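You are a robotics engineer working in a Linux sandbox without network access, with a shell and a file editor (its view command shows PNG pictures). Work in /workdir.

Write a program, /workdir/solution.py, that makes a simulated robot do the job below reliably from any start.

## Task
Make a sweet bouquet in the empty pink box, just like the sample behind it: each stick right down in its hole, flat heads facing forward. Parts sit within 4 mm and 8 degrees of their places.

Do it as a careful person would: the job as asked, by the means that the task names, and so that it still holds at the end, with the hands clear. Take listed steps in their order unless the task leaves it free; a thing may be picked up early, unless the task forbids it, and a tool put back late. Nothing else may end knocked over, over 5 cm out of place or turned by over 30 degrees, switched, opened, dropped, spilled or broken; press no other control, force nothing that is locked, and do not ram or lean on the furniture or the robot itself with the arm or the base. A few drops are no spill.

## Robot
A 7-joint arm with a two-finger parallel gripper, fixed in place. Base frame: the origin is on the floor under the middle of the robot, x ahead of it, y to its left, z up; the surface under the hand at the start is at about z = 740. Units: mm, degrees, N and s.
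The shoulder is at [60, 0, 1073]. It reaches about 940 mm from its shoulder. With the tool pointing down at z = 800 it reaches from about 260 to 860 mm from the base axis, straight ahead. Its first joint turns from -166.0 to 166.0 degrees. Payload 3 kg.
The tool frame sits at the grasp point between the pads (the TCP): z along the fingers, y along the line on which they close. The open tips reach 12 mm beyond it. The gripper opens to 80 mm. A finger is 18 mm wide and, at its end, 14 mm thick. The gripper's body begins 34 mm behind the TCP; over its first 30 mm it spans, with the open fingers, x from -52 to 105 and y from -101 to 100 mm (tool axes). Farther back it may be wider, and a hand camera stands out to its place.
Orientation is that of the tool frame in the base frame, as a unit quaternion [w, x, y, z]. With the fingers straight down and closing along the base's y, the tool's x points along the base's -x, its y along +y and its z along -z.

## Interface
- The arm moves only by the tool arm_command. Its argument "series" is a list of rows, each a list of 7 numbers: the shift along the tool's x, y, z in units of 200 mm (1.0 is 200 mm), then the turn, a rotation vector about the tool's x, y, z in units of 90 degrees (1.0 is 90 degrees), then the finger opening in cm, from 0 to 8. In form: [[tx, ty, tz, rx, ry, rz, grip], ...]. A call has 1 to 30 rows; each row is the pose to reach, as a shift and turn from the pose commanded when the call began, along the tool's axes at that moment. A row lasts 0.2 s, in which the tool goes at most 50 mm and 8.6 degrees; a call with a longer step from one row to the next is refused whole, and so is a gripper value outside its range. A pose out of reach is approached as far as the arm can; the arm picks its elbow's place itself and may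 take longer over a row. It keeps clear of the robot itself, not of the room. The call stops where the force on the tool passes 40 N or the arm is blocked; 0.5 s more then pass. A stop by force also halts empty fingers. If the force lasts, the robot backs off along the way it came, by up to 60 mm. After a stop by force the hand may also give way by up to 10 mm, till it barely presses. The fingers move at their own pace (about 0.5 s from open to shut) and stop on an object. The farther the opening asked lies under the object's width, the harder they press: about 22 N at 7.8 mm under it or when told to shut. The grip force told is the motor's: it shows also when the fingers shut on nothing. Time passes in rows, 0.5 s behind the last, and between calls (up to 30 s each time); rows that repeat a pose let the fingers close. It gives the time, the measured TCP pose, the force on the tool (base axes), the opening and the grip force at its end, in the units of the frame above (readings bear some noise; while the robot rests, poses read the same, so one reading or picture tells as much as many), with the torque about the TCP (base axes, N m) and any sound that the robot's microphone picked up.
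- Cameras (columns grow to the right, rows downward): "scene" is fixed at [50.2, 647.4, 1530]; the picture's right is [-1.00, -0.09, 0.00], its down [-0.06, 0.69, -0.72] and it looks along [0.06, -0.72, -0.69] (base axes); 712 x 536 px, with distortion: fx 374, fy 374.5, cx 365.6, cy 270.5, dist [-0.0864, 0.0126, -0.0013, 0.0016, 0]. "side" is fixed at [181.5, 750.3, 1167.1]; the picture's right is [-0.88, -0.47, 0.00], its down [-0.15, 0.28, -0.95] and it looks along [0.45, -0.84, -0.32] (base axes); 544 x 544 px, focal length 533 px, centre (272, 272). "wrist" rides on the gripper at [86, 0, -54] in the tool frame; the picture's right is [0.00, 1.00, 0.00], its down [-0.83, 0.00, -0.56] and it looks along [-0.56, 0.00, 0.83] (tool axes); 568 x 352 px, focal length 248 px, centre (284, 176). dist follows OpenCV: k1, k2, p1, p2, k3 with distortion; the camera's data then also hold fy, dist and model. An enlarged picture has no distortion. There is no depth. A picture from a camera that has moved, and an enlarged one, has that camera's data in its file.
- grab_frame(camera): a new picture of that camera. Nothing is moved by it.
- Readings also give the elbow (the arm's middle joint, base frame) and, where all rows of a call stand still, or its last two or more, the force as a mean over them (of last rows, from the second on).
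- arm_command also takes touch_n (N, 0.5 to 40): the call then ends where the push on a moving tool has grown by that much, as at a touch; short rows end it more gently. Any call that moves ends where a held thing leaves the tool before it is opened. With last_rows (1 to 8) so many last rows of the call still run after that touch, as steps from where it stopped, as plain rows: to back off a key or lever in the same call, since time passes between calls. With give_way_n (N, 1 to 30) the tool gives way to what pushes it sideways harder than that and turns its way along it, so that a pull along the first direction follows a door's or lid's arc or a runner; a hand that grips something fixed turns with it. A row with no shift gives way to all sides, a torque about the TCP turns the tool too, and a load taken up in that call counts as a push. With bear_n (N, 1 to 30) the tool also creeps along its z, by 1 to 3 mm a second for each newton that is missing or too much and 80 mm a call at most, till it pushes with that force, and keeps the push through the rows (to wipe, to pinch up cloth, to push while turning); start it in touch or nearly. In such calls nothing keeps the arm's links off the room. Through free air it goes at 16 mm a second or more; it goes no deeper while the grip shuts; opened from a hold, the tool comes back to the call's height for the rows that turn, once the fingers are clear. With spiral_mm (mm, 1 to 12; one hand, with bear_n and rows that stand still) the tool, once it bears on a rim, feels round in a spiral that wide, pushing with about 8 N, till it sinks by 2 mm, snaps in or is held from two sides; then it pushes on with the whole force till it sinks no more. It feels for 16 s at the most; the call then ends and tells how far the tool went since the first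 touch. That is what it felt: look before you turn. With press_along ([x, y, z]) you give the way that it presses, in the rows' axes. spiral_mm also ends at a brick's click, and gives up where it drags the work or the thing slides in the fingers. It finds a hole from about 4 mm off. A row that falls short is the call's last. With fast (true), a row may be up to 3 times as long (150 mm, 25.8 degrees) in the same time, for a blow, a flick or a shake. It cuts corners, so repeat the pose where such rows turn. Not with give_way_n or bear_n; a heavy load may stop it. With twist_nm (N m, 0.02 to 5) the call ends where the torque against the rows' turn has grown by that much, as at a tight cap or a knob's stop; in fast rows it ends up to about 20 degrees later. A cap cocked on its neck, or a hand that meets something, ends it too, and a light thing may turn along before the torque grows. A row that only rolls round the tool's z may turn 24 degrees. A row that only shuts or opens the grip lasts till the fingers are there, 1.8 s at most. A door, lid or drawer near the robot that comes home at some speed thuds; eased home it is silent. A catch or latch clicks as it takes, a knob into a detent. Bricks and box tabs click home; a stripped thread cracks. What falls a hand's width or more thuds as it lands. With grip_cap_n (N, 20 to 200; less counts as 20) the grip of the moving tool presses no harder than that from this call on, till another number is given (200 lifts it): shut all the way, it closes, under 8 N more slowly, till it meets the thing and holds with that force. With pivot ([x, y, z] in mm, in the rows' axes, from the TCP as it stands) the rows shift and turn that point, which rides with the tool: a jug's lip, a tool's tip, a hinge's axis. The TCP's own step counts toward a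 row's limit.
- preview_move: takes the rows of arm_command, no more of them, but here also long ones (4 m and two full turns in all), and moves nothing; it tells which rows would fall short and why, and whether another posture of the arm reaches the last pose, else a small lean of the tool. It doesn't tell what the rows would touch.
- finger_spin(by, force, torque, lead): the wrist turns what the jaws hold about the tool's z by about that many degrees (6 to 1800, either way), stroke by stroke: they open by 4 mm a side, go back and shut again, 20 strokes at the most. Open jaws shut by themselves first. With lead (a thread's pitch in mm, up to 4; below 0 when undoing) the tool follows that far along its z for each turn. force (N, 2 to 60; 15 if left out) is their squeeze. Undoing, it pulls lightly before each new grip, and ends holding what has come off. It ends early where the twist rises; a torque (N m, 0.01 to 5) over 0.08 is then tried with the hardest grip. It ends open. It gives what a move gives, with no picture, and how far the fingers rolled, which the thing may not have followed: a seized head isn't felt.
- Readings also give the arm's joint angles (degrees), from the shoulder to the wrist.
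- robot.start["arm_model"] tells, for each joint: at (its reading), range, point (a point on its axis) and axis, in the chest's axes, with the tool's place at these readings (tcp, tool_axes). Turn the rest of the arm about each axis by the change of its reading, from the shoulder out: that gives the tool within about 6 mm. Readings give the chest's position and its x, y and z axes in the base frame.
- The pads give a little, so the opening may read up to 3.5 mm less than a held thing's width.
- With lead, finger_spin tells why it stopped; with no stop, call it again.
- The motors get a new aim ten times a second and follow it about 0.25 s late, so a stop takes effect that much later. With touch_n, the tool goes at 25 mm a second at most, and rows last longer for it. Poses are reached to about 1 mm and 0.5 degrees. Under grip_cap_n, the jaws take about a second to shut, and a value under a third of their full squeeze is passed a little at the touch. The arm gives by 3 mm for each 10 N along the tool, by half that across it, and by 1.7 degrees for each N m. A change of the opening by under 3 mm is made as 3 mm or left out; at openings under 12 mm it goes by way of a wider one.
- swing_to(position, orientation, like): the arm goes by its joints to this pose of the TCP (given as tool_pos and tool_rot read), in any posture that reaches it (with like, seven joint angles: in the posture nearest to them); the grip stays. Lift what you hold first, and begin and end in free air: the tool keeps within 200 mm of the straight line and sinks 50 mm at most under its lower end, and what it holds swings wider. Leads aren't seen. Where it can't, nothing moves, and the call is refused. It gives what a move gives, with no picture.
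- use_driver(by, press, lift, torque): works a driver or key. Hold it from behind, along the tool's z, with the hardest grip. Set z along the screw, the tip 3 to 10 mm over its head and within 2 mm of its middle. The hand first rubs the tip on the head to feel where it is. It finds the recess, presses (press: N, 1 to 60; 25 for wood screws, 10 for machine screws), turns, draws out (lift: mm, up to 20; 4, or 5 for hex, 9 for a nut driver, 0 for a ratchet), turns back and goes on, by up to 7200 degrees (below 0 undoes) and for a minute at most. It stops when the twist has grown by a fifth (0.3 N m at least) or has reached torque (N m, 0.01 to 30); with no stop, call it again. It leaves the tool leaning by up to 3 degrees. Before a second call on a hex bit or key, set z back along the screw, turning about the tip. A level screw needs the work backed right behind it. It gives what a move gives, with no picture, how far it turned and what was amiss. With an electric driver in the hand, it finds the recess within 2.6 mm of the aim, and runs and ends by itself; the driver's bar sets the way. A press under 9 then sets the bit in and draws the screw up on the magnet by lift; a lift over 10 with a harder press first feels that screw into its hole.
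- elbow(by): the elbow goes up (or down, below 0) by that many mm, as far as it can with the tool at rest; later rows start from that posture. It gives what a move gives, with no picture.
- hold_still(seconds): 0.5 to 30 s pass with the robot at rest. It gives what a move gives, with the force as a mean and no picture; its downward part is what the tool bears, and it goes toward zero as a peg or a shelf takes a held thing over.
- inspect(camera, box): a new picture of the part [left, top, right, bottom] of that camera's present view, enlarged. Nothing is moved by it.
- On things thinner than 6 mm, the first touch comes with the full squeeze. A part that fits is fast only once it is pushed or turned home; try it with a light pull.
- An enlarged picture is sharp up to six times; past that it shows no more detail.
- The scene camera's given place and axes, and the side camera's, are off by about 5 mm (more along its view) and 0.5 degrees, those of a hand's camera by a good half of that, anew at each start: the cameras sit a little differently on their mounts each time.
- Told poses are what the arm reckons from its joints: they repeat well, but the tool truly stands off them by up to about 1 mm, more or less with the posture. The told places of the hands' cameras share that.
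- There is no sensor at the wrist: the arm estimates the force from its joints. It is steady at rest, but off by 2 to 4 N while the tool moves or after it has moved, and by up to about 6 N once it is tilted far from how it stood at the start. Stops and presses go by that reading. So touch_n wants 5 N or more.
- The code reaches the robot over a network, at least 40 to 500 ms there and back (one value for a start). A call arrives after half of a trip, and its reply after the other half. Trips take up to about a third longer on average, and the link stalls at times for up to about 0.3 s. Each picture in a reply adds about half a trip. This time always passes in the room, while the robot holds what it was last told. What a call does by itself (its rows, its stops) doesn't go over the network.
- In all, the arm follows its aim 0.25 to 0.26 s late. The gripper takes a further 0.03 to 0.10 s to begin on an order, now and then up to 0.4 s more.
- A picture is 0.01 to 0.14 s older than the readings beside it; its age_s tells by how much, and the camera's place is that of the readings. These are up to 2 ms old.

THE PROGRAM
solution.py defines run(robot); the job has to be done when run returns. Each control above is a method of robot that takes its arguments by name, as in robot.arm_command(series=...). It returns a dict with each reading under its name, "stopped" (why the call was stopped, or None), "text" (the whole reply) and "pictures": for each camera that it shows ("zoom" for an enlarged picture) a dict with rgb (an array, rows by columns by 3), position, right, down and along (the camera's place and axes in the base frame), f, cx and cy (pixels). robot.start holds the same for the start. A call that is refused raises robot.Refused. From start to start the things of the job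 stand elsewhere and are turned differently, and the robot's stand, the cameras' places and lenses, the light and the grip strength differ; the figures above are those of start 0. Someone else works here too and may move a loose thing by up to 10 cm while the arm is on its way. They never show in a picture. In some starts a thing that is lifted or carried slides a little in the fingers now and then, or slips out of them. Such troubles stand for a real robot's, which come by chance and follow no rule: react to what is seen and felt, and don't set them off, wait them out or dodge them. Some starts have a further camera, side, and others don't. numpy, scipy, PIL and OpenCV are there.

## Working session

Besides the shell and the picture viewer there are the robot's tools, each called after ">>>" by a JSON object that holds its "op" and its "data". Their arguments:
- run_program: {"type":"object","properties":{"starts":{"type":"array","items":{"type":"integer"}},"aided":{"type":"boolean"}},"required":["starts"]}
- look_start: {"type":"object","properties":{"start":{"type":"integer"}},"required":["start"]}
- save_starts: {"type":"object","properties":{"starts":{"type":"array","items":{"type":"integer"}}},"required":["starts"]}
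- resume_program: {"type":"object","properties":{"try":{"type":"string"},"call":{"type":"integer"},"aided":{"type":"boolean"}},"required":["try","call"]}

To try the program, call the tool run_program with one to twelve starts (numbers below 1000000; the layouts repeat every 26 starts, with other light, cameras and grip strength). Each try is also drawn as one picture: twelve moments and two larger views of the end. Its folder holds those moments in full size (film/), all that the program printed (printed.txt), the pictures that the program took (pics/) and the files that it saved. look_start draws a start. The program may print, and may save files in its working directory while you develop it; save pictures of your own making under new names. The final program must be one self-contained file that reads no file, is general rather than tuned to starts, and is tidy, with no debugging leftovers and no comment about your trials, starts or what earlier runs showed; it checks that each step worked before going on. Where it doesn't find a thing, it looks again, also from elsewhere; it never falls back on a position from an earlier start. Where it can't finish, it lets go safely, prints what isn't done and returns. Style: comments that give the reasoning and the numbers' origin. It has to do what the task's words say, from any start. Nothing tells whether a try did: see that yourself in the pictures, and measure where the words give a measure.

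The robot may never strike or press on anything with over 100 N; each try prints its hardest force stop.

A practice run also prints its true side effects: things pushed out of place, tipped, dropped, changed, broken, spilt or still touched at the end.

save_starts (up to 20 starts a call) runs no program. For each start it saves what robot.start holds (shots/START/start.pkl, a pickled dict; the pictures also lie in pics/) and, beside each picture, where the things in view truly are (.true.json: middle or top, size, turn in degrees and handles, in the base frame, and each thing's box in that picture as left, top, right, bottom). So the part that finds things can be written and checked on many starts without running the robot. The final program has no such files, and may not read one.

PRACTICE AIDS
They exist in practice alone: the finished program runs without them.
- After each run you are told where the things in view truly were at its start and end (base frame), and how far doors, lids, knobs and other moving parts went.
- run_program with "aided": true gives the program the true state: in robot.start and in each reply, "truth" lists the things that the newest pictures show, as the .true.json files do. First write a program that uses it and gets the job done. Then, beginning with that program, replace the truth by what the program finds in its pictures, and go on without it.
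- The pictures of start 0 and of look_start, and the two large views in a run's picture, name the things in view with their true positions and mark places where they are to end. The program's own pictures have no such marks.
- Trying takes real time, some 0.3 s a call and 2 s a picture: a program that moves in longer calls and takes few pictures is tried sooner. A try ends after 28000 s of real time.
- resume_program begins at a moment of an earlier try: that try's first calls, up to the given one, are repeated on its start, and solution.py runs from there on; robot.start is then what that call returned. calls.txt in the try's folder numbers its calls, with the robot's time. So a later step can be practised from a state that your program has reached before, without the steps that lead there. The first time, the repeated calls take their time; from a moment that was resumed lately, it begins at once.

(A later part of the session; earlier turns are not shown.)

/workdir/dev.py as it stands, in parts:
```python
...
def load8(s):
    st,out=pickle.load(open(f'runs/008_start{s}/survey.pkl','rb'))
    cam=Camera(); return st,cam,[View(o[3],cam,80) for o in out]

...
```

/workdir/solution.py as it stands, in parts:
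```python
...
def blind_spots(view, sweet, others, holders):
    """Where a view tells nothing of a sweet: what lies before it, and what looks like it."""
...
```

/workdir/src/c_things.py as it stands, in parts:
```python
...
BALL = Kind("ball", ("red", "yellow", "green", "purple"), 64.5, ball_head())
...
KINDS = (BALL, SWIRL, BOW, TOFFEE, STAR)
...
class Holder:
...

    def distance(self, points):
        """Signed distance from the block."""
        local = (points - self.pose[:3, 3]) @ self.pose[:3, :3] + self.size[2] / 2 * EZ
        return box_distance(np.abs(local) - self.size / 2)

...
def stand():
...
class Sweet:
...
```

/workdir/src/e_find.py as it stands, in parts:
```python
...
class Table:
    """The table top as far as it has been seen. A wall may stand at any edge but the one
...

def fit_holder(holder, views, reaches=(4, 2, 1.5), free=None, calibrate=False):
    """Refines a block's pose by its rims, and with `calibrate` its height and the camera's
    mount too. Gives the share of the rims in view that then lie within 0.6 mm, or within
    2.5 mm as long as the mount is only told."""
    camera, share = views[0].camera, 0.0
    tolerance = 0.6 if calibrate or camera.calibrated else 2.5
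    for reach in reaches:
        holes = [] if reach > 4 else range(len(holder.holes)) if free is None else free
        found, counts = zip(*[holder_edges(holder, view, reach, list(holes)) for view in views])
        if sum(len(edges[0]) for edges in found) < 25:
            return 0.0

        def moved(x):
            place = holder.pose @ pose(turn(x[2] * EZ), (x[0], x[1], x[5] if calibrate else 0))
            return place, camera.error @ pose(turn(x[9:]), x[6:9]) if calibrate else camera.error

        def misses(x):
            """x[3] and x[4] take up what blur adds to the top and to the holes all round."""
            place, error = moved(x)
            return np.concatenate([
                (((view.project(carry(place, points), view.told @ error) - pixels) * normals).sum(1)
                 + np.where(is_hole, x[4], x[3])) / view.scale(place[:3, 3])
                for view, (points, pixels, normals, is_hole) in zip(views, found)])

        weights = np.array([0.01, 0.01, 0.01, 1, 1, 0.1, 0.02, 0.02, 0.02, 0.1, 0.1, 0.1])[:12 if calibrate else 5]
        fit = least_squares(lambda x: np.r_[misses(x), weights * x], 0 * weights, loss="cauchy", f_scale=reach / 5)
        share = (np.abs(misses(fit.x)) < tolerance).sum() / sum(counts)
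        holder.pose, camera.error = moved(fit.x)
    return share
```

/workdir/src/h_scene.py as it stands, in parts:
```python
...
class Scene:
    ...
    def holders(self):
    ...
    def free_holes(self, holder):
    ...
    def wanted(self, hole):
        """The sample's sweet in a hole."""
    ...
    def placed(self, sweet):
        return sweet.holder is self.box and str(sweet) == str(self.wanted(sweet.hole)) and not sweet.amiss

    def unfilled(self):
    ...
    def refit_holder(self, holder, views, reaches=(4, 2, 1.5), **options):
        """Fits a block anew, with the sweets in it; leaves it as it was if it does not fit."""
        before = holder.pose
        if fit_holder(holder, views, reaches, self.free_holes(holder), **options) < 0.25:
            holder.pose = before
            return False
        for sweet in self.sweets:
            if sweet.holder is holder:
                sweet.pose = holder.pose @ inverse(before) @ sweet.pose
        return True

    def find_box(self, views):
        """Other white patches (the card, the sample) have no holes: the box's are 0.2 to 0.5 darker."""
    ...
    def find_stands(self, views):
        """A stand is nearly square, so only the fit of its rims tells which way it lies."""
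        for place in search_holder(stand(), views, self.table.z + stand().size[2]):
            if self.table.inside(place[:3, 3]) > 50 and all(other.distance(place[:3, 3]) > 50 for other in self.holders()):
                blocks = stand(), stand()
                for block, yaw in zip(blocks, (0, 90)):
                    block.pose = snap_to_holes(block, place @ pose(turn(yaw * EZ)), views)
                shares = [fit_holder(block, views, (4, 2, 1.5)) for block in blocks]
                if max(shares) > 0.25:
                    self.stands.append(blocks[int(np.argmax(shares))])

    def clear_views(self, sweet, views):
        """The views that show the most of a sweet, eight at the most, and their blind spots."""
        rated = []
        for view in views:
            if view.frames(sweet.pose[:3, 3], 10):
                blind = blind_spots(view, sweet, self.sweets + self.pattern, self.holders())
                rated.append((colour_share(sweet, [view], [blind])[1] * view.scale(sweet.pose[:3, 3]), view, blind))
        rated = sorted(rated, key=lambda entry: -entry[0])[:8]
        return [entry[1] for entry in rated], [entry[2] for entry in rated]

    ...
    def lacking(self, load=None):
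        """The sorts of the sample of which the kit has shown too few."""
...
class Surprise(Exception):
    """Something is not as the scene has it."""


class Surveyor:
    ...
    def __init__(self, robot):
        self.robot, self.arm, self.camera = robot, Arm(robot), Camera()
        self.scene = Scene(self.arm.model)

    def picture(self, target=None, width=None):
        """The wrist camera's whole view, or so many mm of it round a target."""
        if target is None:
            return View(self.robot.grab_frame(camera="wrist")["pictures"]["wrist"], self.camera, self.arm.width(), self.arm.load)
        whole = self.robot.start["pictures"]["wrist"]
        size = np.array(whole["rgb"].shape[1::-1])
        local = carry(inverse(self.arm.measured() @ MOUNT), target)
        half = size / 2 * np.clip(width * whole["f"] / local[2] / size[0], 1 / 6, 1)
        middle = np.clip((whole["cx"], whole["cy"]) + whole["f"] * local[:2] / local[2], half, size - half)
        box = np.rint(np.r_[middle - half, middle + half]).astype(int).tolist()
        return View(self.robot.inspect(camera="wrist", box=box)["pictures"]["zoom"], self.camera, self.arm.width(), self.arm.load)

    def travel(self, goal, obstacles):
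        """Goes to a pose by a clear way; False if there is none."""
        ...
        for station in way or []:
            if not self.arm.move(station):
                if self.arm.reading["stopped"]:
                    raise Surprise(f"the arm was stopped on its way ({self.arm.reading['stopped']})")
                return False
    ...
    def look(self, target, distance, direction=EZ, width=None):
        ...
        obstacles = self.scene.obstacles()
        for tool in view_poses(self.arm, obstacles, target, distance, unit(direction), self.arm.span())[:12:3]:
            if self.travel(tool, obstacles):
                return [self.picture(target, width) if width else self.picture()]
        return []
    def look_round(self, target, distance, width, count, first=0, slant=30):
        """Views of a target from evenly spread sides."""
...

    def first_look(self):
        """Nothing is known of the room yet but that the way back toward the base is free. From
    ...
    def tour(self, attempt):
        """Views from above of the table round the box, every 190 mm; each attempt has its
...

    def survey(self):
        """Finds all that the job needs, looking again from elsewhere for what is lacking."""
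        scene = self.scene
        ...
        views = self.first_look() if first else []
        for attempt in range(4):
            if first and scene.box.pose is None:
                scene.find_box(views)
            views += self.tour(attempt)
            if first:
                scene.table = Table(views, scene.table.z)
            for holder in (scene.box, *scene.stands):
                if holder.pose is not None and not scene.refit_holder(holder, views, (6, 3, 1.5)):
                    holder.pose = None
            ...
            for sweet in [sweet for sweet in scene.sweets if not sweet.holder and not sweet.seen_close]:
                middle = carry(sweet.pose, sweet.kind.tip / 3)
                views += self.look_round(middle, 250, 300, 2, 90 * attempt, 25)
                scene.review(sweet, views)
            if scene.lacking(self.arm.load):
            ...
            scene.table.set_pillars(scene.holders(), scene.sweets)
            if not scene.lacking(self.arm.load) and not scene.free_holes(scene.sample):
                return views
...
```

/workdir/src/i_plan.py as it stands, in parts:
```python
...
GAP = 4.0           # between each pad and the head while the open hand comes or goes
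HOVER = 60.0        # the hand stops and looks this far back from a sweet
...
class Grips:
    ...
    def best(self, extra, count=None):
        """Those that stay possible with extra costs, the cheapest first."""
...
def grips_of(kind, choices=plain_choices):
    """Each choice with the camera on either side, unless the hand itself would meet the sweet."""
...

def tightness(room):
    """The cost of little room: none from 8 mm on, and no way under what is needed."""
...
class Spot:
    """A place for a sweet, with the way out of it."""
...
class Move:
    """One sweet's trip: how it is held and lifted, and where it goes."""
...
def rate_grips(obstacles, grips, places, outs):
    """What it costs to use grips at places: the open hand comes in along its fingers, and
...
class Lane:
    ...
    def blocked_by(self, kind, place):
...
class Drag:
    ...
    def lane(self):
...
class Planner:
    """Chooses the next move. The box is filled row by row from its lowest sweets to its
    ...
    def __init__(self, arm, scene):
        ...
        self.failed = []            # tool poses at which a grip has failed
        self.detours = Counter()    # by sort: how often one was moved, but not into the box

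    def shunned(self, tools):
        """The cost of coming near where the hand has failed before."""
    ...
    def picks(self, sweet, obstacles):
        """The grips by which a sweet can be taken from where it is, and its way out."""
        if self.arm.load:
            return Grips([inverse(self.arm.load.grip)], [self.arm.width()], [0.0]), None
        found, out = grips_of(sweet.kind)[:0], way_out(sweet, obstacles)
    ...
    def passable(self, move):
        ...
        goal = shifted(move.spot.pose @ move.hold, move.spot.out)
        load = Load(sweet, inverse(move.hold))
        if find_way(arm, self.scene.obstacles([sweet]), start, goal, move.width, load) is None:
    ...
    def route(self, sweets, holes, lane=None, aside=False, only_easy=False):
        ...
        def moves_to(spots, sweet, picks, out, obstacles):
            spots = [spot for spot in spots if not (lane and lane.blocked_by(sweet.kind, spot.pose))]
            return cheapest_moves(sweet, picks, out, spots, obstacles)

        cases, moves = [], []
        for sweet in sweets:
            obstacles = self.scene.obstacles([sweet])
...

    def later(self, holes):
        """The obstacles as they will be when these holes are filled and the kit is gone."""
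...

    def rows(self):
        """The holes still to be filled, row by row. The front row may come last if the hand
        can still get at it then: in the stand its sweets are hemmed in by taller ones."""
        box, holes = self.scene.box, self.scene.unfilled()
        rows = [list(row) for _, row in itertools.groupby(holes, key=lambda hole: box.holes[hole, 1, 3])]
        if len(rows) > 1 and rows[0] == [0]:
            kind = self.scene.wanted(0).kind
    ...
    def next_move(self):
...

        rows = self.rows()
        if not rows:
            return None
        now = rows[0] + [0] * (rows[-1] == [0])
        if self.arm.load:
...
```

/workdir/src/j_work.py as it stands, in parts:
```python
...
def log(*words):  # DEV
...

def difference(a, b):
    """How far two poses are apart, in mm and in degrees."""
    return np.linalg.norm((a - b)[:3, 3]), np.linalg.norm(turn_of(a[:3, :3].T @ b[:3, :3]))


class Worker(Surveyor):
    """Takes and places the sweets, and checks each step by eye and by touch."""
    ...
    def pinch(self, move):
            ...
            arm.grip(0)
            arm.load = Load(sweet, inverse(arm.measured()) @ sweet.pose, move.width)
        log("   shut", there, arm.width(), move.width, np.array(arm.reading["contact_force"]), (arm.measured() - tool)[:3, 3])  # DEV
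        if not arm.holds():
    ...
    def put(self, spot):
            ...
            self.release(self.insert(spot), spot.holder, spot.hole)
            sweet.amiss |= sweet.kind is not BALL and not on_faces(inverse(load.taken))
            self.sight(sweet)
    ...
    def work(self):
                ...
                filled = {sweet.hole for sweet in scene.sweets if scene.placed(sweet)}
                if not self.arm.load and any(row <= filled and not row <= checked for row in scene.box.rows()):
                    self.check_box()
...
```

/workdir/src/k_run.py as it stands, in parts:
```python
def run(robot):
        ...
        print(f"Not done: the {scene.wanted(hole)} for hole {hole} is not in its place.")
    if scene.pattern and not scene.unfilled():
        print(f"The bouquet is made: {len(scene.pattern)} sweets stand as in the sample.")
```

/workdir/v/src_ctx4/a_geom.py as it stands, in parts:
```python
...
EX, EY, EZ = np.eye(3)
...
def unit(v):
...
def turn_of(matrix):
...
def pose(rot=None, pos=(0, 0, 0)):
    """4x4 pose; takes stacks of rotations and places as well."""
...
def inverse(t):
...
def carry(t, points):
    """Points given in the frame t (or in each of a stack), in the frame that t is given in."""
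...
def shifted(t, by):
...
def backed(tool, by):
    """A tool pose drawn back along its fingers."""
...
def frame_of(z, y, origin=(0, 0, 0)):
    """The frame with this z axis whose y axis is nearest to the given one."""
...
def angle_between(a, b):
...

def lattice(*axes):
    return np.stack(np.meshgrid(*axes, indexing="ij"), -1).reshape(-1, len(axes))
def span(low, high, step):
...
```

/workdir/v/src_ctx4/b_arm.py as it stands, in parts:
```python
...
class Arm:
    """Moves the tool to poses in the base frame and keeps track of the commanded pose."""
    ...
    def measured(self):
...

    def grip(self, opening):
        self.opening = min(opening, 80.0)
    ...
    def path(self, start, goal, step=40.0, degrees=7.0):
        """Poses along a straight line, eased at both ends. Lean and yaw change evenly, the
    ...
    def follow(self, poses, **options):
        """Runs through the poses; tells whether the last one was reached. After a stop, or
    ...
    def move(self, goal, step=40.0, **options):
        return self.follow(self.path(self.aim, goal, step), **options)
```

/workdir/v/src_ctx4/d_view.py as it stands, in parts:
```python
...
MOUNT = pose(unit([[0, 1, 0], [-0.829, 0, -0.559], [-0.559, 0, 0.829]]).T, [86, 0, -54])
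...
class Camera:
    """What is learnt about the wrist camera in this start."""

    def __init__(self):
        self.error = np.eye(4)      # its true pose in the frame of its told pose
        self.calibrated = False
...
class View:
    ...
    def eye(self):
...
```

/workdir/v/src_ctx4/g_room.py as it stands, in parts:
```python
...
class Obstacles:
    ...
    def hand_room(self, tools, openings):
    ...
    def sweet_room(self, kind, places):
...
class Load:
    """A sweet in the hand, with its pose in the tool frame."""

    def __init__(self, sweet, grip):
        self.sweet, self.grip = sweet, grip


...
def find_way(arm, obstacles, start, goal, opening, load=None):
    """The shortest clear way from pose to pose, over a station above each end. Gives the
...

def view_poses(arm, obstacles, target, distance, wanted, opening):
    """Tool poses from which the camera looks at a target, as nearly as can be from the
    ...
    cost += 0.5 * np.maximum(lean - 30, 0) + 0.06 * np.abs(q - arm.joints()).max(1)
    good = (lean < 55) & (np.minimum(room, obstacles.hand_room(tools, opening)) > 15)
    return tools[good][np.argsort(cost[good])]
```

```bash
cd /workdir; df -h . | tail -1; du -sh runs; cp -r src v/src_ctx5; cat > /tmp/ed.py <<'E'
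import re
def sub(fn,a,b,n=1):
    s=open('/workdir/src/'+fn).read()
    assert s.count(a)>=1,(fn,a)
    assert n==0 or s.count(a)==n,(fn,a,s.count(a))
    open('/workdir/src/'+fn,'w').write(s.replace(a,b))
E
cp /tmp/ed.py ed.py
python3 - <<'E'
from ed import sub
sub('a_geom.py','''def lattice(''','''def difference(a, b):
    """How far two poses are apart, in mm and in degrees."""
    return np.linalg.norm((a - b)[:3, 3]), np.linalg.norm(turn_of(a[:3, :3].T @ b[:3, :3]))


def lattice(''')
sub('j_work.py','''def difference(a, b):
    """How far two poses are apart, in mm and in degrees."""
    return np.linalg.norm((a - b)[:3, 3]), np.linalg.norm(turn_of(a[:3, :3].T @ b[:3, :3]))


''','')
sub('b_arm.py','''    def grip(self, opening):''','''    def holds(self):
        """The pads give a little, so a held thing reads up to 3.5 mm narrower than it is."""
        return bool(self.load) and max(self.load.width - 4, 1) < self.width() < self.load.width + 4

    def grip(self, opening):''')
sub('b_arm.py','''        return self.follow(self.path(self.aim, goal, step), **options)
''','''        return self.follow(self.path(self.aim, goal, step), **options)

    def touch(self, goal, force):
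        """Goes toward a pose till the push has grown by `force`. A stop takes 0.25 s, in which
        rows of 3 mm go 4 mm. The force reading wanders, so a stop counts only if it comes
        again at the same place."""
        for _ in range(4):
            before = self.measured()
            if self.move(goal, step=3, touch_n=force) or difference(before, self.measured())[0] < 3:
                return
            log("      stop", difference(goal, self.measured())[0], np.array(self.reading["contact_force"]))  # DEV
''')
sub('c_things.py','''    def distance(self, points):
        """Signed distance from the block."""''','''    def rows(self):
        """The holes row by row, from the front."""
        return [list(row) for _, row in itertools.groupby(range(len(self.holes)), lambda hole: self.holes[hole, 1, 3])]

    def distance(self, points):
        """Signed distance from the block."""''')
sub('e_find.py','''free=None, calibrate=False):''','''free=None, calibrate=False, known=False):''')
sub('e_find.py','''    2.5 mm as long as the mount is only told."""''','''    2.5 mm as long as the mount is only told; None if too little is in view to tell. A block
    that is `known` stays where it was as far as the views leave that open."""''')
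sub('e_find.py','''        if sum(len(edges[0]) for edges in found) < 25:
            return 0.0
''','''        if sum(len(edges[0]) for edges in found) < 25:
            return 0.0 if sum(counts) > 100 else None
''')
sub('e_find.py','''[:12 if calibrate else 5]
''','''[:12 if calibrate else 5]
        if known:
            weights[:3] = 0.3, 0.3, 1
''')
sub('g_room.py','''    """A sweet in the hand, with its pose in the tool frame."""

    def __init__(self, sweet, grip):
        self.sweet, self.grip = sweet, grip
''','''    """A sweet in the hand: its pose in the tool frame, now and as it was taken."""

    def __init__(self, sweet, grip, width):
        self.sweet, self.grip, self.taken, self.width = sweet, grip, grip, width
        self.unsure = False     # it has not gone into a hole, so it may not lie as it seems to
''')
sub('g_room.py','''def view_poses(arm, obstacles, target, distance, wanted, opening):''','''def view_poses(arm, obstacles, target, distance, wanted):''')
sub('g_room.py','''    good = (lean < 55) & (np.minimum(room, obstacles.hand_room(tools, opening)) > 15)
''','''    if arm.load:
        room = np.minimum(room, obstacles.sweet_room(arm.load.sweet.kind, tools @ arm.load.grip))
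    good = (lean < 55) & (np.minimum(room, obstacles.hand_room(tools, arm.span())) > 15)
''')
sub('h_scene.py',''' unit(direction), self.arm.span())''',''' unit(direction))''')
sub('h_scene.py',''' == str(self.wanted(sweet.hole)) and not sweet.amiss''',''' == str(self.wanted(sweet.hole))''')
sub('h_scene.py','''        """Fits a block anew, with the sweets in it; leaves it as it was if it does not fit."""
        before = holder.pose
        if fit_holder(holder, views, reaches, self.free_holes(holder), **options) < 0.25:
            holder.pose = before
            return False
''','''        """Fits a block anew, with the sweets in it. It is left as it was if it does not fit
        (False) or is not in view (None)."""
        before = holder.pose
        share = fit_holder(holder, views, reaches, self.free_holes(holder), **options)
        if share is None or share < 0.25:
            holder.pose = before
            return None if share is None else False
''')
sub('h_scene.py','''fit_holder(block, views, (4, 2, 1.5)) for block''','''fit_holder(block, views, (4, 2, 1.5)) or 0 for block''')
sub('h_scene.py','''    def clear_views(self, sweet, views):''','''    def blind(self, view, sweet):
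        return blind_spots(view, sweet, self.sweets + self.pattern, self.holders())

    def clear_views(self, sweet, views):''')
sub('h_scene.py','''                blind = blind_spots(view, sweet, self.sweets + self.pattern, self.holders())
''','''                blind = self.blind(view, sweet)
''')
sub('h_scene.py','''    """Something is not as the scene has it."""
''','''    """Something is not as the scene has it, near a place or else at the work in hand."""

    def __init__(self, message, place=None):
        super().__init__(message)
        self.place = place
''')
sub('h_scene.py','''raise Surprise(f"the arm was stopped on its way ({self.arm.reading['stopped']})")''','''raise Surprise(f"the arm was stopped on its way ({self.arm.reading['stopped']})", self.arm.aim[:3, 3])''')
sub('h_scene.py','''    def first_look(self):''','''    def close_views(self, sweet, first=0):
        return self.look_round(carry(sweet.pose, sweet.kind.tip / 3), 250, 300, 2, first, 25)

    def first_look(self):''')
sub('h_scene.py','''    def survey(self):
        """Finds all that the job needs, looking again from elsewhere for what is lacking."""''','''    def survey(self, near=None):
        """Finds all that the job needs, looking again from elsewhere for what is lacking.
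        Where a place is given, it looks there first."""''')
sub('h_scene.py','''        for attempt in range(4):
            if first and scene.box.pose is None:
                scene.find_box(views)
            views += self.tour(attempt)
''','''        for attempt in range(0 if near is None else -1, 4):
            if first and scene.box.pose is None:
                scene.find_box(views)
            views += self.tour(attempt) if attempt >= 0 else self.look_round(near * (1, 1, 0) + scene.table.z * EZ, 430, None, 3, slant=18)
''')
sub('h_scene.py','''and not scene.refit_holder(holder, views, (6, 3, 1.5)):''','''and scene.refit_holder(holder, views, (6, 3, 1.5), known=not first) is False:''')
sub('h_scene.py','''                middle = carry(sweet.pose, sweet.kind.tip / 3)
                views += self.look_round(middle, 250, 300, 2, 90 * attempt, 25)
''','''                views += self.close_views(sweet, 90 * attempt)
''')
sub('h_scene.py','''            if not scene.lacking(self.arm.load) and not scene.free_holes(scene.sample):''','''            if not scene.lacking(self.arm.load) and not (first and scene.free_holes(scene.sample)):''')
# camera data kept in Camera
sub('d_view.py','''    def __init__(self):
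        self.error = np.eye(4) ''','''    def __init__(self, picture):
        self.f, self.centre = picture["f"], np.array([picture["cx"], picture["cy"]])
        self.size = np.array(picture["rgb"].shape[1::-1])
        self.error = np.eye(4) ''')
sub('h_scene.py','''Arm(robot), Camera()''','''Arm(robot), Camera(robot.start["pictures"]["wrist"])''')
sub('h_scene.py','''        if target is None:
            return View(self.robot.grab_frame(camera="wrist")["pictures"]["wrist"], self.camera, self.arm.width(), self.arm.load)
        whole = self.robot.start["pictures"]["wrist"]
        size = np.array(whole["rgb"].shape[1::-1])
        local = carry(inverse(self.arm.measured() @ MOUNT), target)
        half = size / 2 * np.clip(width * whole["f"] / local[2] / size[0], 1 / 6, 1)
        middle = np.clip((whole["cx"], whole["cy"]) + whole["f"] * local[:2] / local[2], half, size - half)
        box = np.rint(np.r_[middle - half, middle + half]).astype(int).tolist()
        return View(self.robot.inspect(camera="wrist", box=box)["pictures"]["zoom"], self.camera, self.arm.width(), self.arm.load)
''','''        camera, arm = self.camera, self.arm
        if width is None:
            picture = self.robot.grab_frame(camera="wrist")["pictures"]["wrist"]
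        else:
            local = carry(inverse(arm.measured() @ MOUNT), target)
            half = camera.size / 2 * np.clip(width * camera.f / local[2] / camera.size[0], 1 / 6, 1)
            middle = np.clip(camera.centre + camera.f * local[:2] / local[2], half, camera.size - half)
            box = np.rint(np.r_[middle - half, middle + half]).astype(int).tolist()
            picture = self.robot.inspect(camera="wrist", box=box)["pictures"]["zoom"]
        return View(picture, camera, arm.width(), arm.load)
''')
sub('h_scene.py','''[self.picture(target, width) if width else self.picture()]''','''[self.picture(target, width)]''')
# planner
sub('i_plan.py','''def tightness(room):''','''def on_faces(kind, holds):
    """Whether grips close on the two flat faces of a head."""
    return (np.abs(holds[..., 1, 1]) > 0.9) & (holds[..., 2, 3] > -kind.neck)


def tightness(room):''')
sub('i_plan.py','''but not into the box
''','''but not into the box
        self.rightings = Counter()  # by hole
''')
sub('i_plan.py','''Load(sweet, inverse(move.hold))''','''Load(sweet, inverse(move.hold), move.width)''')
sub('i_plan.py','''[self.arm.width()], [0.0]), None''','''[self.arm.load.width], [0.0]), None''')
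sub('i_plan.py','''            spots = [spot for spot in spots if not (lane and lane.blocked_by(sweet.kind, spot.pose))]
''','''            spots = [spot for spot in spots if not (lane and lane.blocked_by(sweet.kind, spot.pose))]
            if self.arm.load:
                spots = [spot for spot in spots if not (spot.holder and self.arm.load.unsure)
                         and not np.any(self.shunned(spot.pose @ picks.holds))]
''')
sub('i_plan.py','''    def later(self, holes):''','''    def righting(self, sweet):
        """A pinch that sets a sweet right in its own hole, by its faces if it has any."""
        box, grips = self.scene.box, grips_of(sweet.kind)
        seat = box.seat(sweet.hole, sweet.kind)
        if sweet.kind is BALL:
            seat = frame_of(seat[:3, 2], sweet.pose[:3, 1], seat[:3, 3])
        else:
            seat = frame_of(seat[:3, 2], seat[:3, 1] * np.sign(seat[:3, 1] @ sweet.pose[:3, 1]), seat[:3, 3])
            grips = grips[on_faces(sweet.kind, grips.holds)]
        obstacles = self.scene.obstacles([sweet])
        grips = grips.best(np.maximum(*(rate_grips(obstacles, grips, place, 2 * EZ) for place in (sweet.pose, seat)))
                           + self.shunned(sweet.pose @ grips.holds), 6)
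        return next((Move(sweet, hold, width, 2 * EZ, Spot(seat, box, sweet.hole), cost)
                     for hold, width, cost in zip(grips.holds, grips.widths, grips.costs)
                     if find_way(self.arm, self.scene.obstacles(), self.arm.aim, backed(sweet.pose @ hold, HOVER), width + 2 * GAP)), None)

    def later(self, holes):''')
sub('i_plan.py','''        rows = [list(row) for _, row in itertools.groupby(holes, key=lambda hole: box.holes[hole, 1, 3])]
''','''        rows = [[hole for hole in row if hole in holes] for row in box.rows() if set(row) & set(holes)]
''')
sub('i_plan.py','''        rows = self.rows()
        if not rows:
            return None
''','''        for sweet in self.scene.sweets:
            if sweet.amiss and self.scene.placed(sweet) and self.rightings[sweet.hole] < 3 and not self.arm.load:
                move = self.righting(sweet)
                if move:
                    return move
        rows = self.rows()
        if not rows:
            return None
''')
sub('j_work.py','''not on_faces(inverse(load.taken))''','''not on_faces(sweet.kind, inverse(load.taken))''')
sub('j_work.py','''any(row <= filled and not row <= checked for row in scene.box.rows())''','''any(set(row) <= filled and not set(row) <= checked for row in scene.box.rows())''')
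sub('j_work.py','''            arm.load = Load(sweet, inverse(arm.measured()) @ sweet.pose, move.width)
''','''            off = (inverse(arm.measured()) @ tool)[:3, 3] * (1, 0, 1)       # the pads centre it between them
            arm.load = Load(sweet, shifted(inverse(move.hold), off), move.width)
''')
sub('k_run.py','''    if scene.pattern and not scene.unfilled():''','''    amiss = [sweet for sweet in scene.sweets if sweet.amiss and scene.placed(sweet)]
    for sweet in amiss:
        print(f"Not sure: the {sweet} in hole {sweet.hole} may stand too high or turned.")
    if scene.pattern and not scene.unfilled() and not amiss:''')
E
cat > exp_work.py <<'E'

import pickle,time,traceback,sys,os,glob
def describe(m):
    if isinstance(m,Drag): return f"{m.sweet} DRAG {np.round(m.by[:2])} lean {angle_between(m.tool[:3,2],-EZ):.0f} cost {m.cost:.1f}"
    t0=m.sweet.pose@m.hold; t1=m.spot.pose@m.hold
    c=np.abs(m.hold[:3,1]); fam='stick' if m.width<5 else 'ball' if m.sweet.kind is BALL else 'face' if c[1]>.9 else 'long' if c[2]>.9 else 'edge'
    src='loose' if not m.sweet.holder else m.sweet.holder.name+str(m.sweet.hole)
    return f"{m.sweet} {src}->{m.spot.holder.name if m.spot.holder else 'table'} {m.spot.hole} {fam} tilt {angle_between(m.hold[:3,2],-EZ):.0f} lean {angle_between(t0[:3,2],-EZ):.0f},{angle_between(t1[:3,2],-EZ):.0f} cost {m.cost:.1f}"
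PICS=[]; STATES=[]
def state(S):
    sc=S.scene; hs=[h for h in sc.holders() if h.name!='plinth']
    def H(h): return None if h is None or h not in hs else hs.index(h)
    def sw(s): return (s.kind.name,s.colour,s.pose,H(s.holder),s.hole,s.quality)
    L=S.arm.load
    return dict(error=S.camera.error,wood=S.camera.wood,z=sc.table.z,holders=[(h.name,h.pose) for h in hs],sweets=[sw(s) for s in sc.sweets+sc.pattern],
        flags=[(s.amiss,s.seen_close) for s in sc.sweets+sc.pattern],aim=S.arm.aim,opening=S.arm.opening,reading={k:v for k,v in S.arm.reading.items() if k!='pictures'},
        load=L and (sw(L.sweet),L.grip,L.taken,L.width,L.unsure),failed=list(S.planner.failed),detours=dict(S.planner.detours),rightings=dict(S.planner.rightings),
        calls=getattr(S.robot,'calls',0),pics=len(PICS))
def restore(S,W,table):
    sc=S.scene; t=Table.__new__(Table); t.__dict__.update(table); t.z=W['z']; sc.table=t; H=[]
    for n,p in W['holders']:
        if n=='plinth': continue
        h={'box':sc.box,'sample':sc.sample}.get(n) or stand(); h.pose=p; H.append(h)
        if n=='stand': sc.stands.append(h)
    K={k.name:k for k in KINDS}
    def sw(k,c,p,h,hole,q):
        s=Sweet(K[k],c,p,None if h is None else H[h],hole); s.quality=q; return s
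    for e,f in zip(W['sweets'],W.get('flags') or [(False,True)]*99):
        s=sw(*e); s.amiss,s.seen_close=f; (sc.pattern if s.holder is sc.sample else sc.sweets).append(s)
    S.camera.error,S.camera.wood,S.camera.calibrated=W['error'],W['wood'],True
    if 'opening' in W:
        S.arm.aim,S.arm.opening,S.arm.reading=W['aim'],W['opening'],W['reading']
        if W['load']: L=S.arm.load=Load(sw(*W['load'][0]),W['load'][1],W['load'][3]); L.taken,L.unsure=W['load'][2],W['load'][4]
        S.planner.failed,S.planner.detours,S.planner.rightings=W['failed'],Counter(W['detours']),Counter(W['rightings'])
class Proxy:
    def __init__(self,robot): self._r,self.calls,self.start,self.Refused=robot,0,robot.start,robot.Refused
    def __getattr__(self,name):
        f=getattr(self._r,name)
        def call(**k):
            self.calls+=1; return f(**k)
        return call
final_run=run
def run(robot):
    t0=time.time(); out=sys.stdout; sys.stdout=open('log.txt','w',buffering=1); np.set_printoptions(suppress=True,linewidth=200)
    robot=Proxy(robot); init,winit,survey,nextm=View.__init__,Worker.__init__,Worker.survey,Planner.next_move; me=[]; mode=MODE
    if isinstance(mode,tuple):
        OLD=pickle.load(open(f'/workdir/runs/{mode[0]}/states.pkl','rb')); robot.start=OLD['start']; old=next(w for w in OLD['states'] if w['calls']==mode[1]); robot.calls=mode[1]
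    def keep(self,picture,camera,opening,load=None):
        init(self,picture,camera,opening,load); PICS.append((picture,opening,load and (load.sweet.kind.name,load.sweet.colour,load.grip,load.taken,load.width)))
    def born(self,r): winit(self,r); me.append(self)
    def save(): pickle.dump(dict(start=robot.start,states=STATES,table=me[0].scene.table.__dict__),open('states.pkl','wb'))
    def first(self,*a):
        if self.scene.table is None and mode=='pre':
            keys=pickle.load(open('/workdir/v/keys.pkl','rb')); now=np.r_[robot.start['joint angles'],robot.start['pictures']['wrist']['rgb'].mean((0,1))]
            W=keys[min(keys,key=lambda k:np.abs(np.array(k)-now).sum())]; restore(self,dict(W,z=W['table']['z']),W['table']); return
        if self.scene.table is None and isinstance(mode,tuple): restore(self,old,OLD['table']); return
        t=time.time(); n=len(PICS); survey(self,*a); log('SURVEY',*a,'pics',n,len(PICS),round(time.time()-t),'s lacking',self.scene.lacking(self.arm.load),[f'{s} {np.round(s.pose[:3,3])} q{s.quality:.2f}' for s in self.scene.sweets if not s.holder])
    def plan(self):
        STATES.append(state(me[0])); save(); t=time.time(); m=nextm(self); print(f'#{len(STATES)-1} call {robot.calls} pic {len(PICS)} plan {time.time()-t:.0f}s',end=' ' if m else '\n'); return m
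    View.__init__,Worker.__init__,Worker.survey,Planner.next_move=keep,born,first,plan
    err=''
    try: final_run(robot)
    except Exception as e: print(traceback.format_exc()); err=repr(e)
    sys.stdout=out; S=me[0]; STATES.append(state(S)); save(); pickle.dump(PICS,open('pics.pkl','wb'))
    L=open('log.txt').read().splitlines()
    print('t',round(time.time()-t0),'pics',len(PICS),'steps',len(STATES),'surprises',sum('SURPRISE' in l for l in L),'unfilled',S.scene.unfilled(),err,L[-1][:100])
E
cat > mk.sh <<'E'
#!/bin/bash
# mk.sh [MODE] : dev build; MODE = None | "'pre'" | "('017_start1',123)"
cd /workdir; (cat src/*.py exp_work.py; echo "MODE=${1:-None}") > solution.py; python3 -m py_compile solution.py && wc -l solution.py
E
sed -i 's/cam=Camera();/cam=Camera(W["start"]["pictures"]["wrist"]);/' dev.py; grep -n "Camera(" *.py | grep -v "^solution\|^lib" ; python3 mkkeys.py; ./mk.sh "'pre'"; python3 -m pyflakes solution.py 2>&1 | head
```

```text
/dev/vda        252G  3.1G   79G   4% /
1.4G	runs
dev.py:23:    cam=Camera(W["start"]["pictures"]["wrist"]); return st,cam,[View(o[3],cam,80) for o in out]
dev.py:37:    W=pickle.load(open(f'runs/{d}/world.pkl','rb')); cam=Camera(W["start"]["pictures"]["wrist"]); cam.wood=W['wood']; cam.error=W['error']; cam.calibrated=True
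evalfit.py:4:sc,W=scene_of('012_start0'); E=pickle.load(open('runs/012_start0/end.pkl','rb')); cam=Camera(); cam.wood=E['wood']; cam.error=E['error']
2479 solution.py
python3.13: No module named pyflakes
```

>>> {"op": "run_program", "data": {"starts": [1,10]}}

```text
start 1: the program ran to its end; ended at 204 s after 74 calls; force stops 0; side effects: none; picture: runs/017_start1/film.png
truly, at the start (base frame, mm): bouquet box middle [563.0, 59.0, 762.0], turned -139.0 degrees; ball lollipop middle [521.0, 411.0, 785.0], turned -87.0 degrees; ball lollipop middle [529.0, 262.0, 785.0], turned -87.0 degrees; swirl lollipop middle [582.0, 413.0, 806.0], turned -87.0 degrees; bow pick middle [587.0, 340.0, 774.0], turned -87.0 degrees; swirl lollipop middle [589.0, 189.0, 746.0], turned -74.0 degrees; toffee pick middle [644.0, 415.0, 831.0], turned -87.0 degrees; star pick middle [647.0, 341.0, 828.0], turned -87.0 degrees; toffee pick middle [655.0, 267.0, 831.0], turned -87.0 degrees; ball lollipop middle [542.0, -108.0, 785.0], turned -90.0 degrees; ball lollipop middle [500.0, -184.0, 753.0], turned 2.0 degrees; ball lollipop middle [402.0, -288.0, 753.0], turned -16.0 degrees; swirl lollipop middle [606.0, -108.0, 806.0], turned -90.0 degrees; swirl lollipop middle [606.0, -256.0, 806.0], turned -90.0 degrees; star pick middle [665.0, -110.0, 828.0], turned -90.0 degrees; toffee pick middle [665.0, -256.0, 831.0], turned -90.0 degrees
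truly, at the end (base frame, mm): bouquet box middle [563.0, 59.0, 762.0], turned -139.0 degrees; ball lollipop middle [582.0, 98.0, 793.0], turned -74.0 degrees; ball lollipop middle [493.0, 19.0, 792.0], turned 75.0 degrees; swirl lollipop middle [582.0, 413.0, 806.0], turned -87.0 degrees; bow pick middle [586.0, 340.0, 774.0], turned -87.0 degrees; swirl lollipop middle [441.0, 190.0, 746.0], turned -74.0 degrees; toffee pick middle [643.0, 415.0, 831.0], turned -87.0 degrees; star pick middle [647.0, 341.0, 828.0], turned -87.0 degrees; toffee pick middle [654.0, 269.0, 831.0], turned -87.0 degrees; ball lollipop middle [552.0, 73.0, 794.0], turned -49.0 degrees; ball lollipop middle [500.0, -184.0, 753.0], turned 2.0 degrees; ball lollipop middle [402.0, -288.0, 753.0], turned -16.0 degrees; swirl lollipop middle [604.0, -108.0, 806.0], turned -90.0 degrees; swirl lollipop middle [606.0, -256.0, 806.0], turned -90.0 degrees; star pick middle [665.0, -110.0, 828.0], turned -90.0 degrees; toffee pick middle [665.0, -256.0, 831.0], turned -90.0 degrees
t 177 pics 16 steps 6 surprises 1 unfilled [0, 1, 4, 6, 7, 8, 9, 10, 11, 12, 13, 14] AttributeError("'Table' object has no attribute 'hits'")

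start 10: the program ran to its end; ended at 808 s after 358 calls; force stops 0; side effects: none; picture: runs/017_start10/film.png
truly, at the start (base frame, mm): bouquet box middle [563.0, -26.0, 762.0], turned -137.0 degrees; ball lollipop middle [518.0, 308.0, 785.0], turned -88.0 degrees; ball lollipop middle [524.0, 160.0, 785.0], turned -88.0 degrees; swirl lollipop middle [578.0, 310.0, 806.0], turned -88.0 degrees; bow pick middle [582.0, 237.0, 774.0], turned -88.0 degrees; swirl lollipop middle [586.0, 163.0, 806.0], turned -88.0 degrees; toffee pick middle [640.0, 311.0, 831.0], turned -88.0 degrees; star pick middle [643.0, 238.0, 828.0], turned -88.0 degrees; toffee pick middle [645.0, 165.0, 831.0], turned -88.0 degrees; ball lollipop middle [542.0, -208.0, 785.0], turned -90.0 degrees; ball lollipop middle [543.0, -282.0, 785.0], turned -90.0 degrees; ball lollipop middle [504.0, -407.0, 753.0], turned 5.0 degrees; swirl lollipop middle [588.0, -185.0, 800.0], turned -63.0 degrees; swirl lollipop middle [606.0, -356.0, 806.0], turned -90.0 degrees; star pick middle [666.0, -209.0, 828.0], turned -90.0 degrees; toffee pick middle [665.0, -356.0, 831.0], turned -90.0 degrees
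truly, at the end (base frame, mm): bouquet box middle [563.0, -26.0, 762.0], turned -137.0 degrees; ball lollipop middle [523.0, -42.0, 793.0], turned 133.0 degrees; ball lollipop middle [494.0, -68.0, 792.0], turned -110.0 degrees; swirl lollipop middle [592.0, -21.0, 815.0], turned -137.0 degrees; bow pick middle [530.0, 10.0, 783.0], turned 43.0 degrees; swirl lollipop middle [524.0, -84.0, 813.0], turned -136.0 degrees; toffee pick middle [592.0, -62.0, 840.0], turned -137.0 degrees; star pick middle [527.0, -123.0, 833.0], turned -137.0 degrees; toffee pick middle [559.0, -93.0, 839.0], turned 43.0 degrees; ball lollipop middle [554.0, -14.0, 794.0], turned -139.0 degrees; ball lollipop middle [610.0, 40.0, 792.0], turned 100.0 degrees; ball lollipop middle [582.0, 13.0, 793.0], turned -119.0 degrees; swirl lollipop middle [624.0, 9.0, 813.0], turned -137.0 degrees; swirl lollipop middle [556.0, -54.0, 815.0], turned -137.0 degrees; star pick middle [663.0, 3.0, 833.0], turned 43.0 degrees; toffee pick middle [630.0, -26.0, 839.0], turned 43.0 degrees
t 649 pics 74 steps 22 surprises 0 unfilled [] AttributeError("'Table' object has no attribute 'found'")
```

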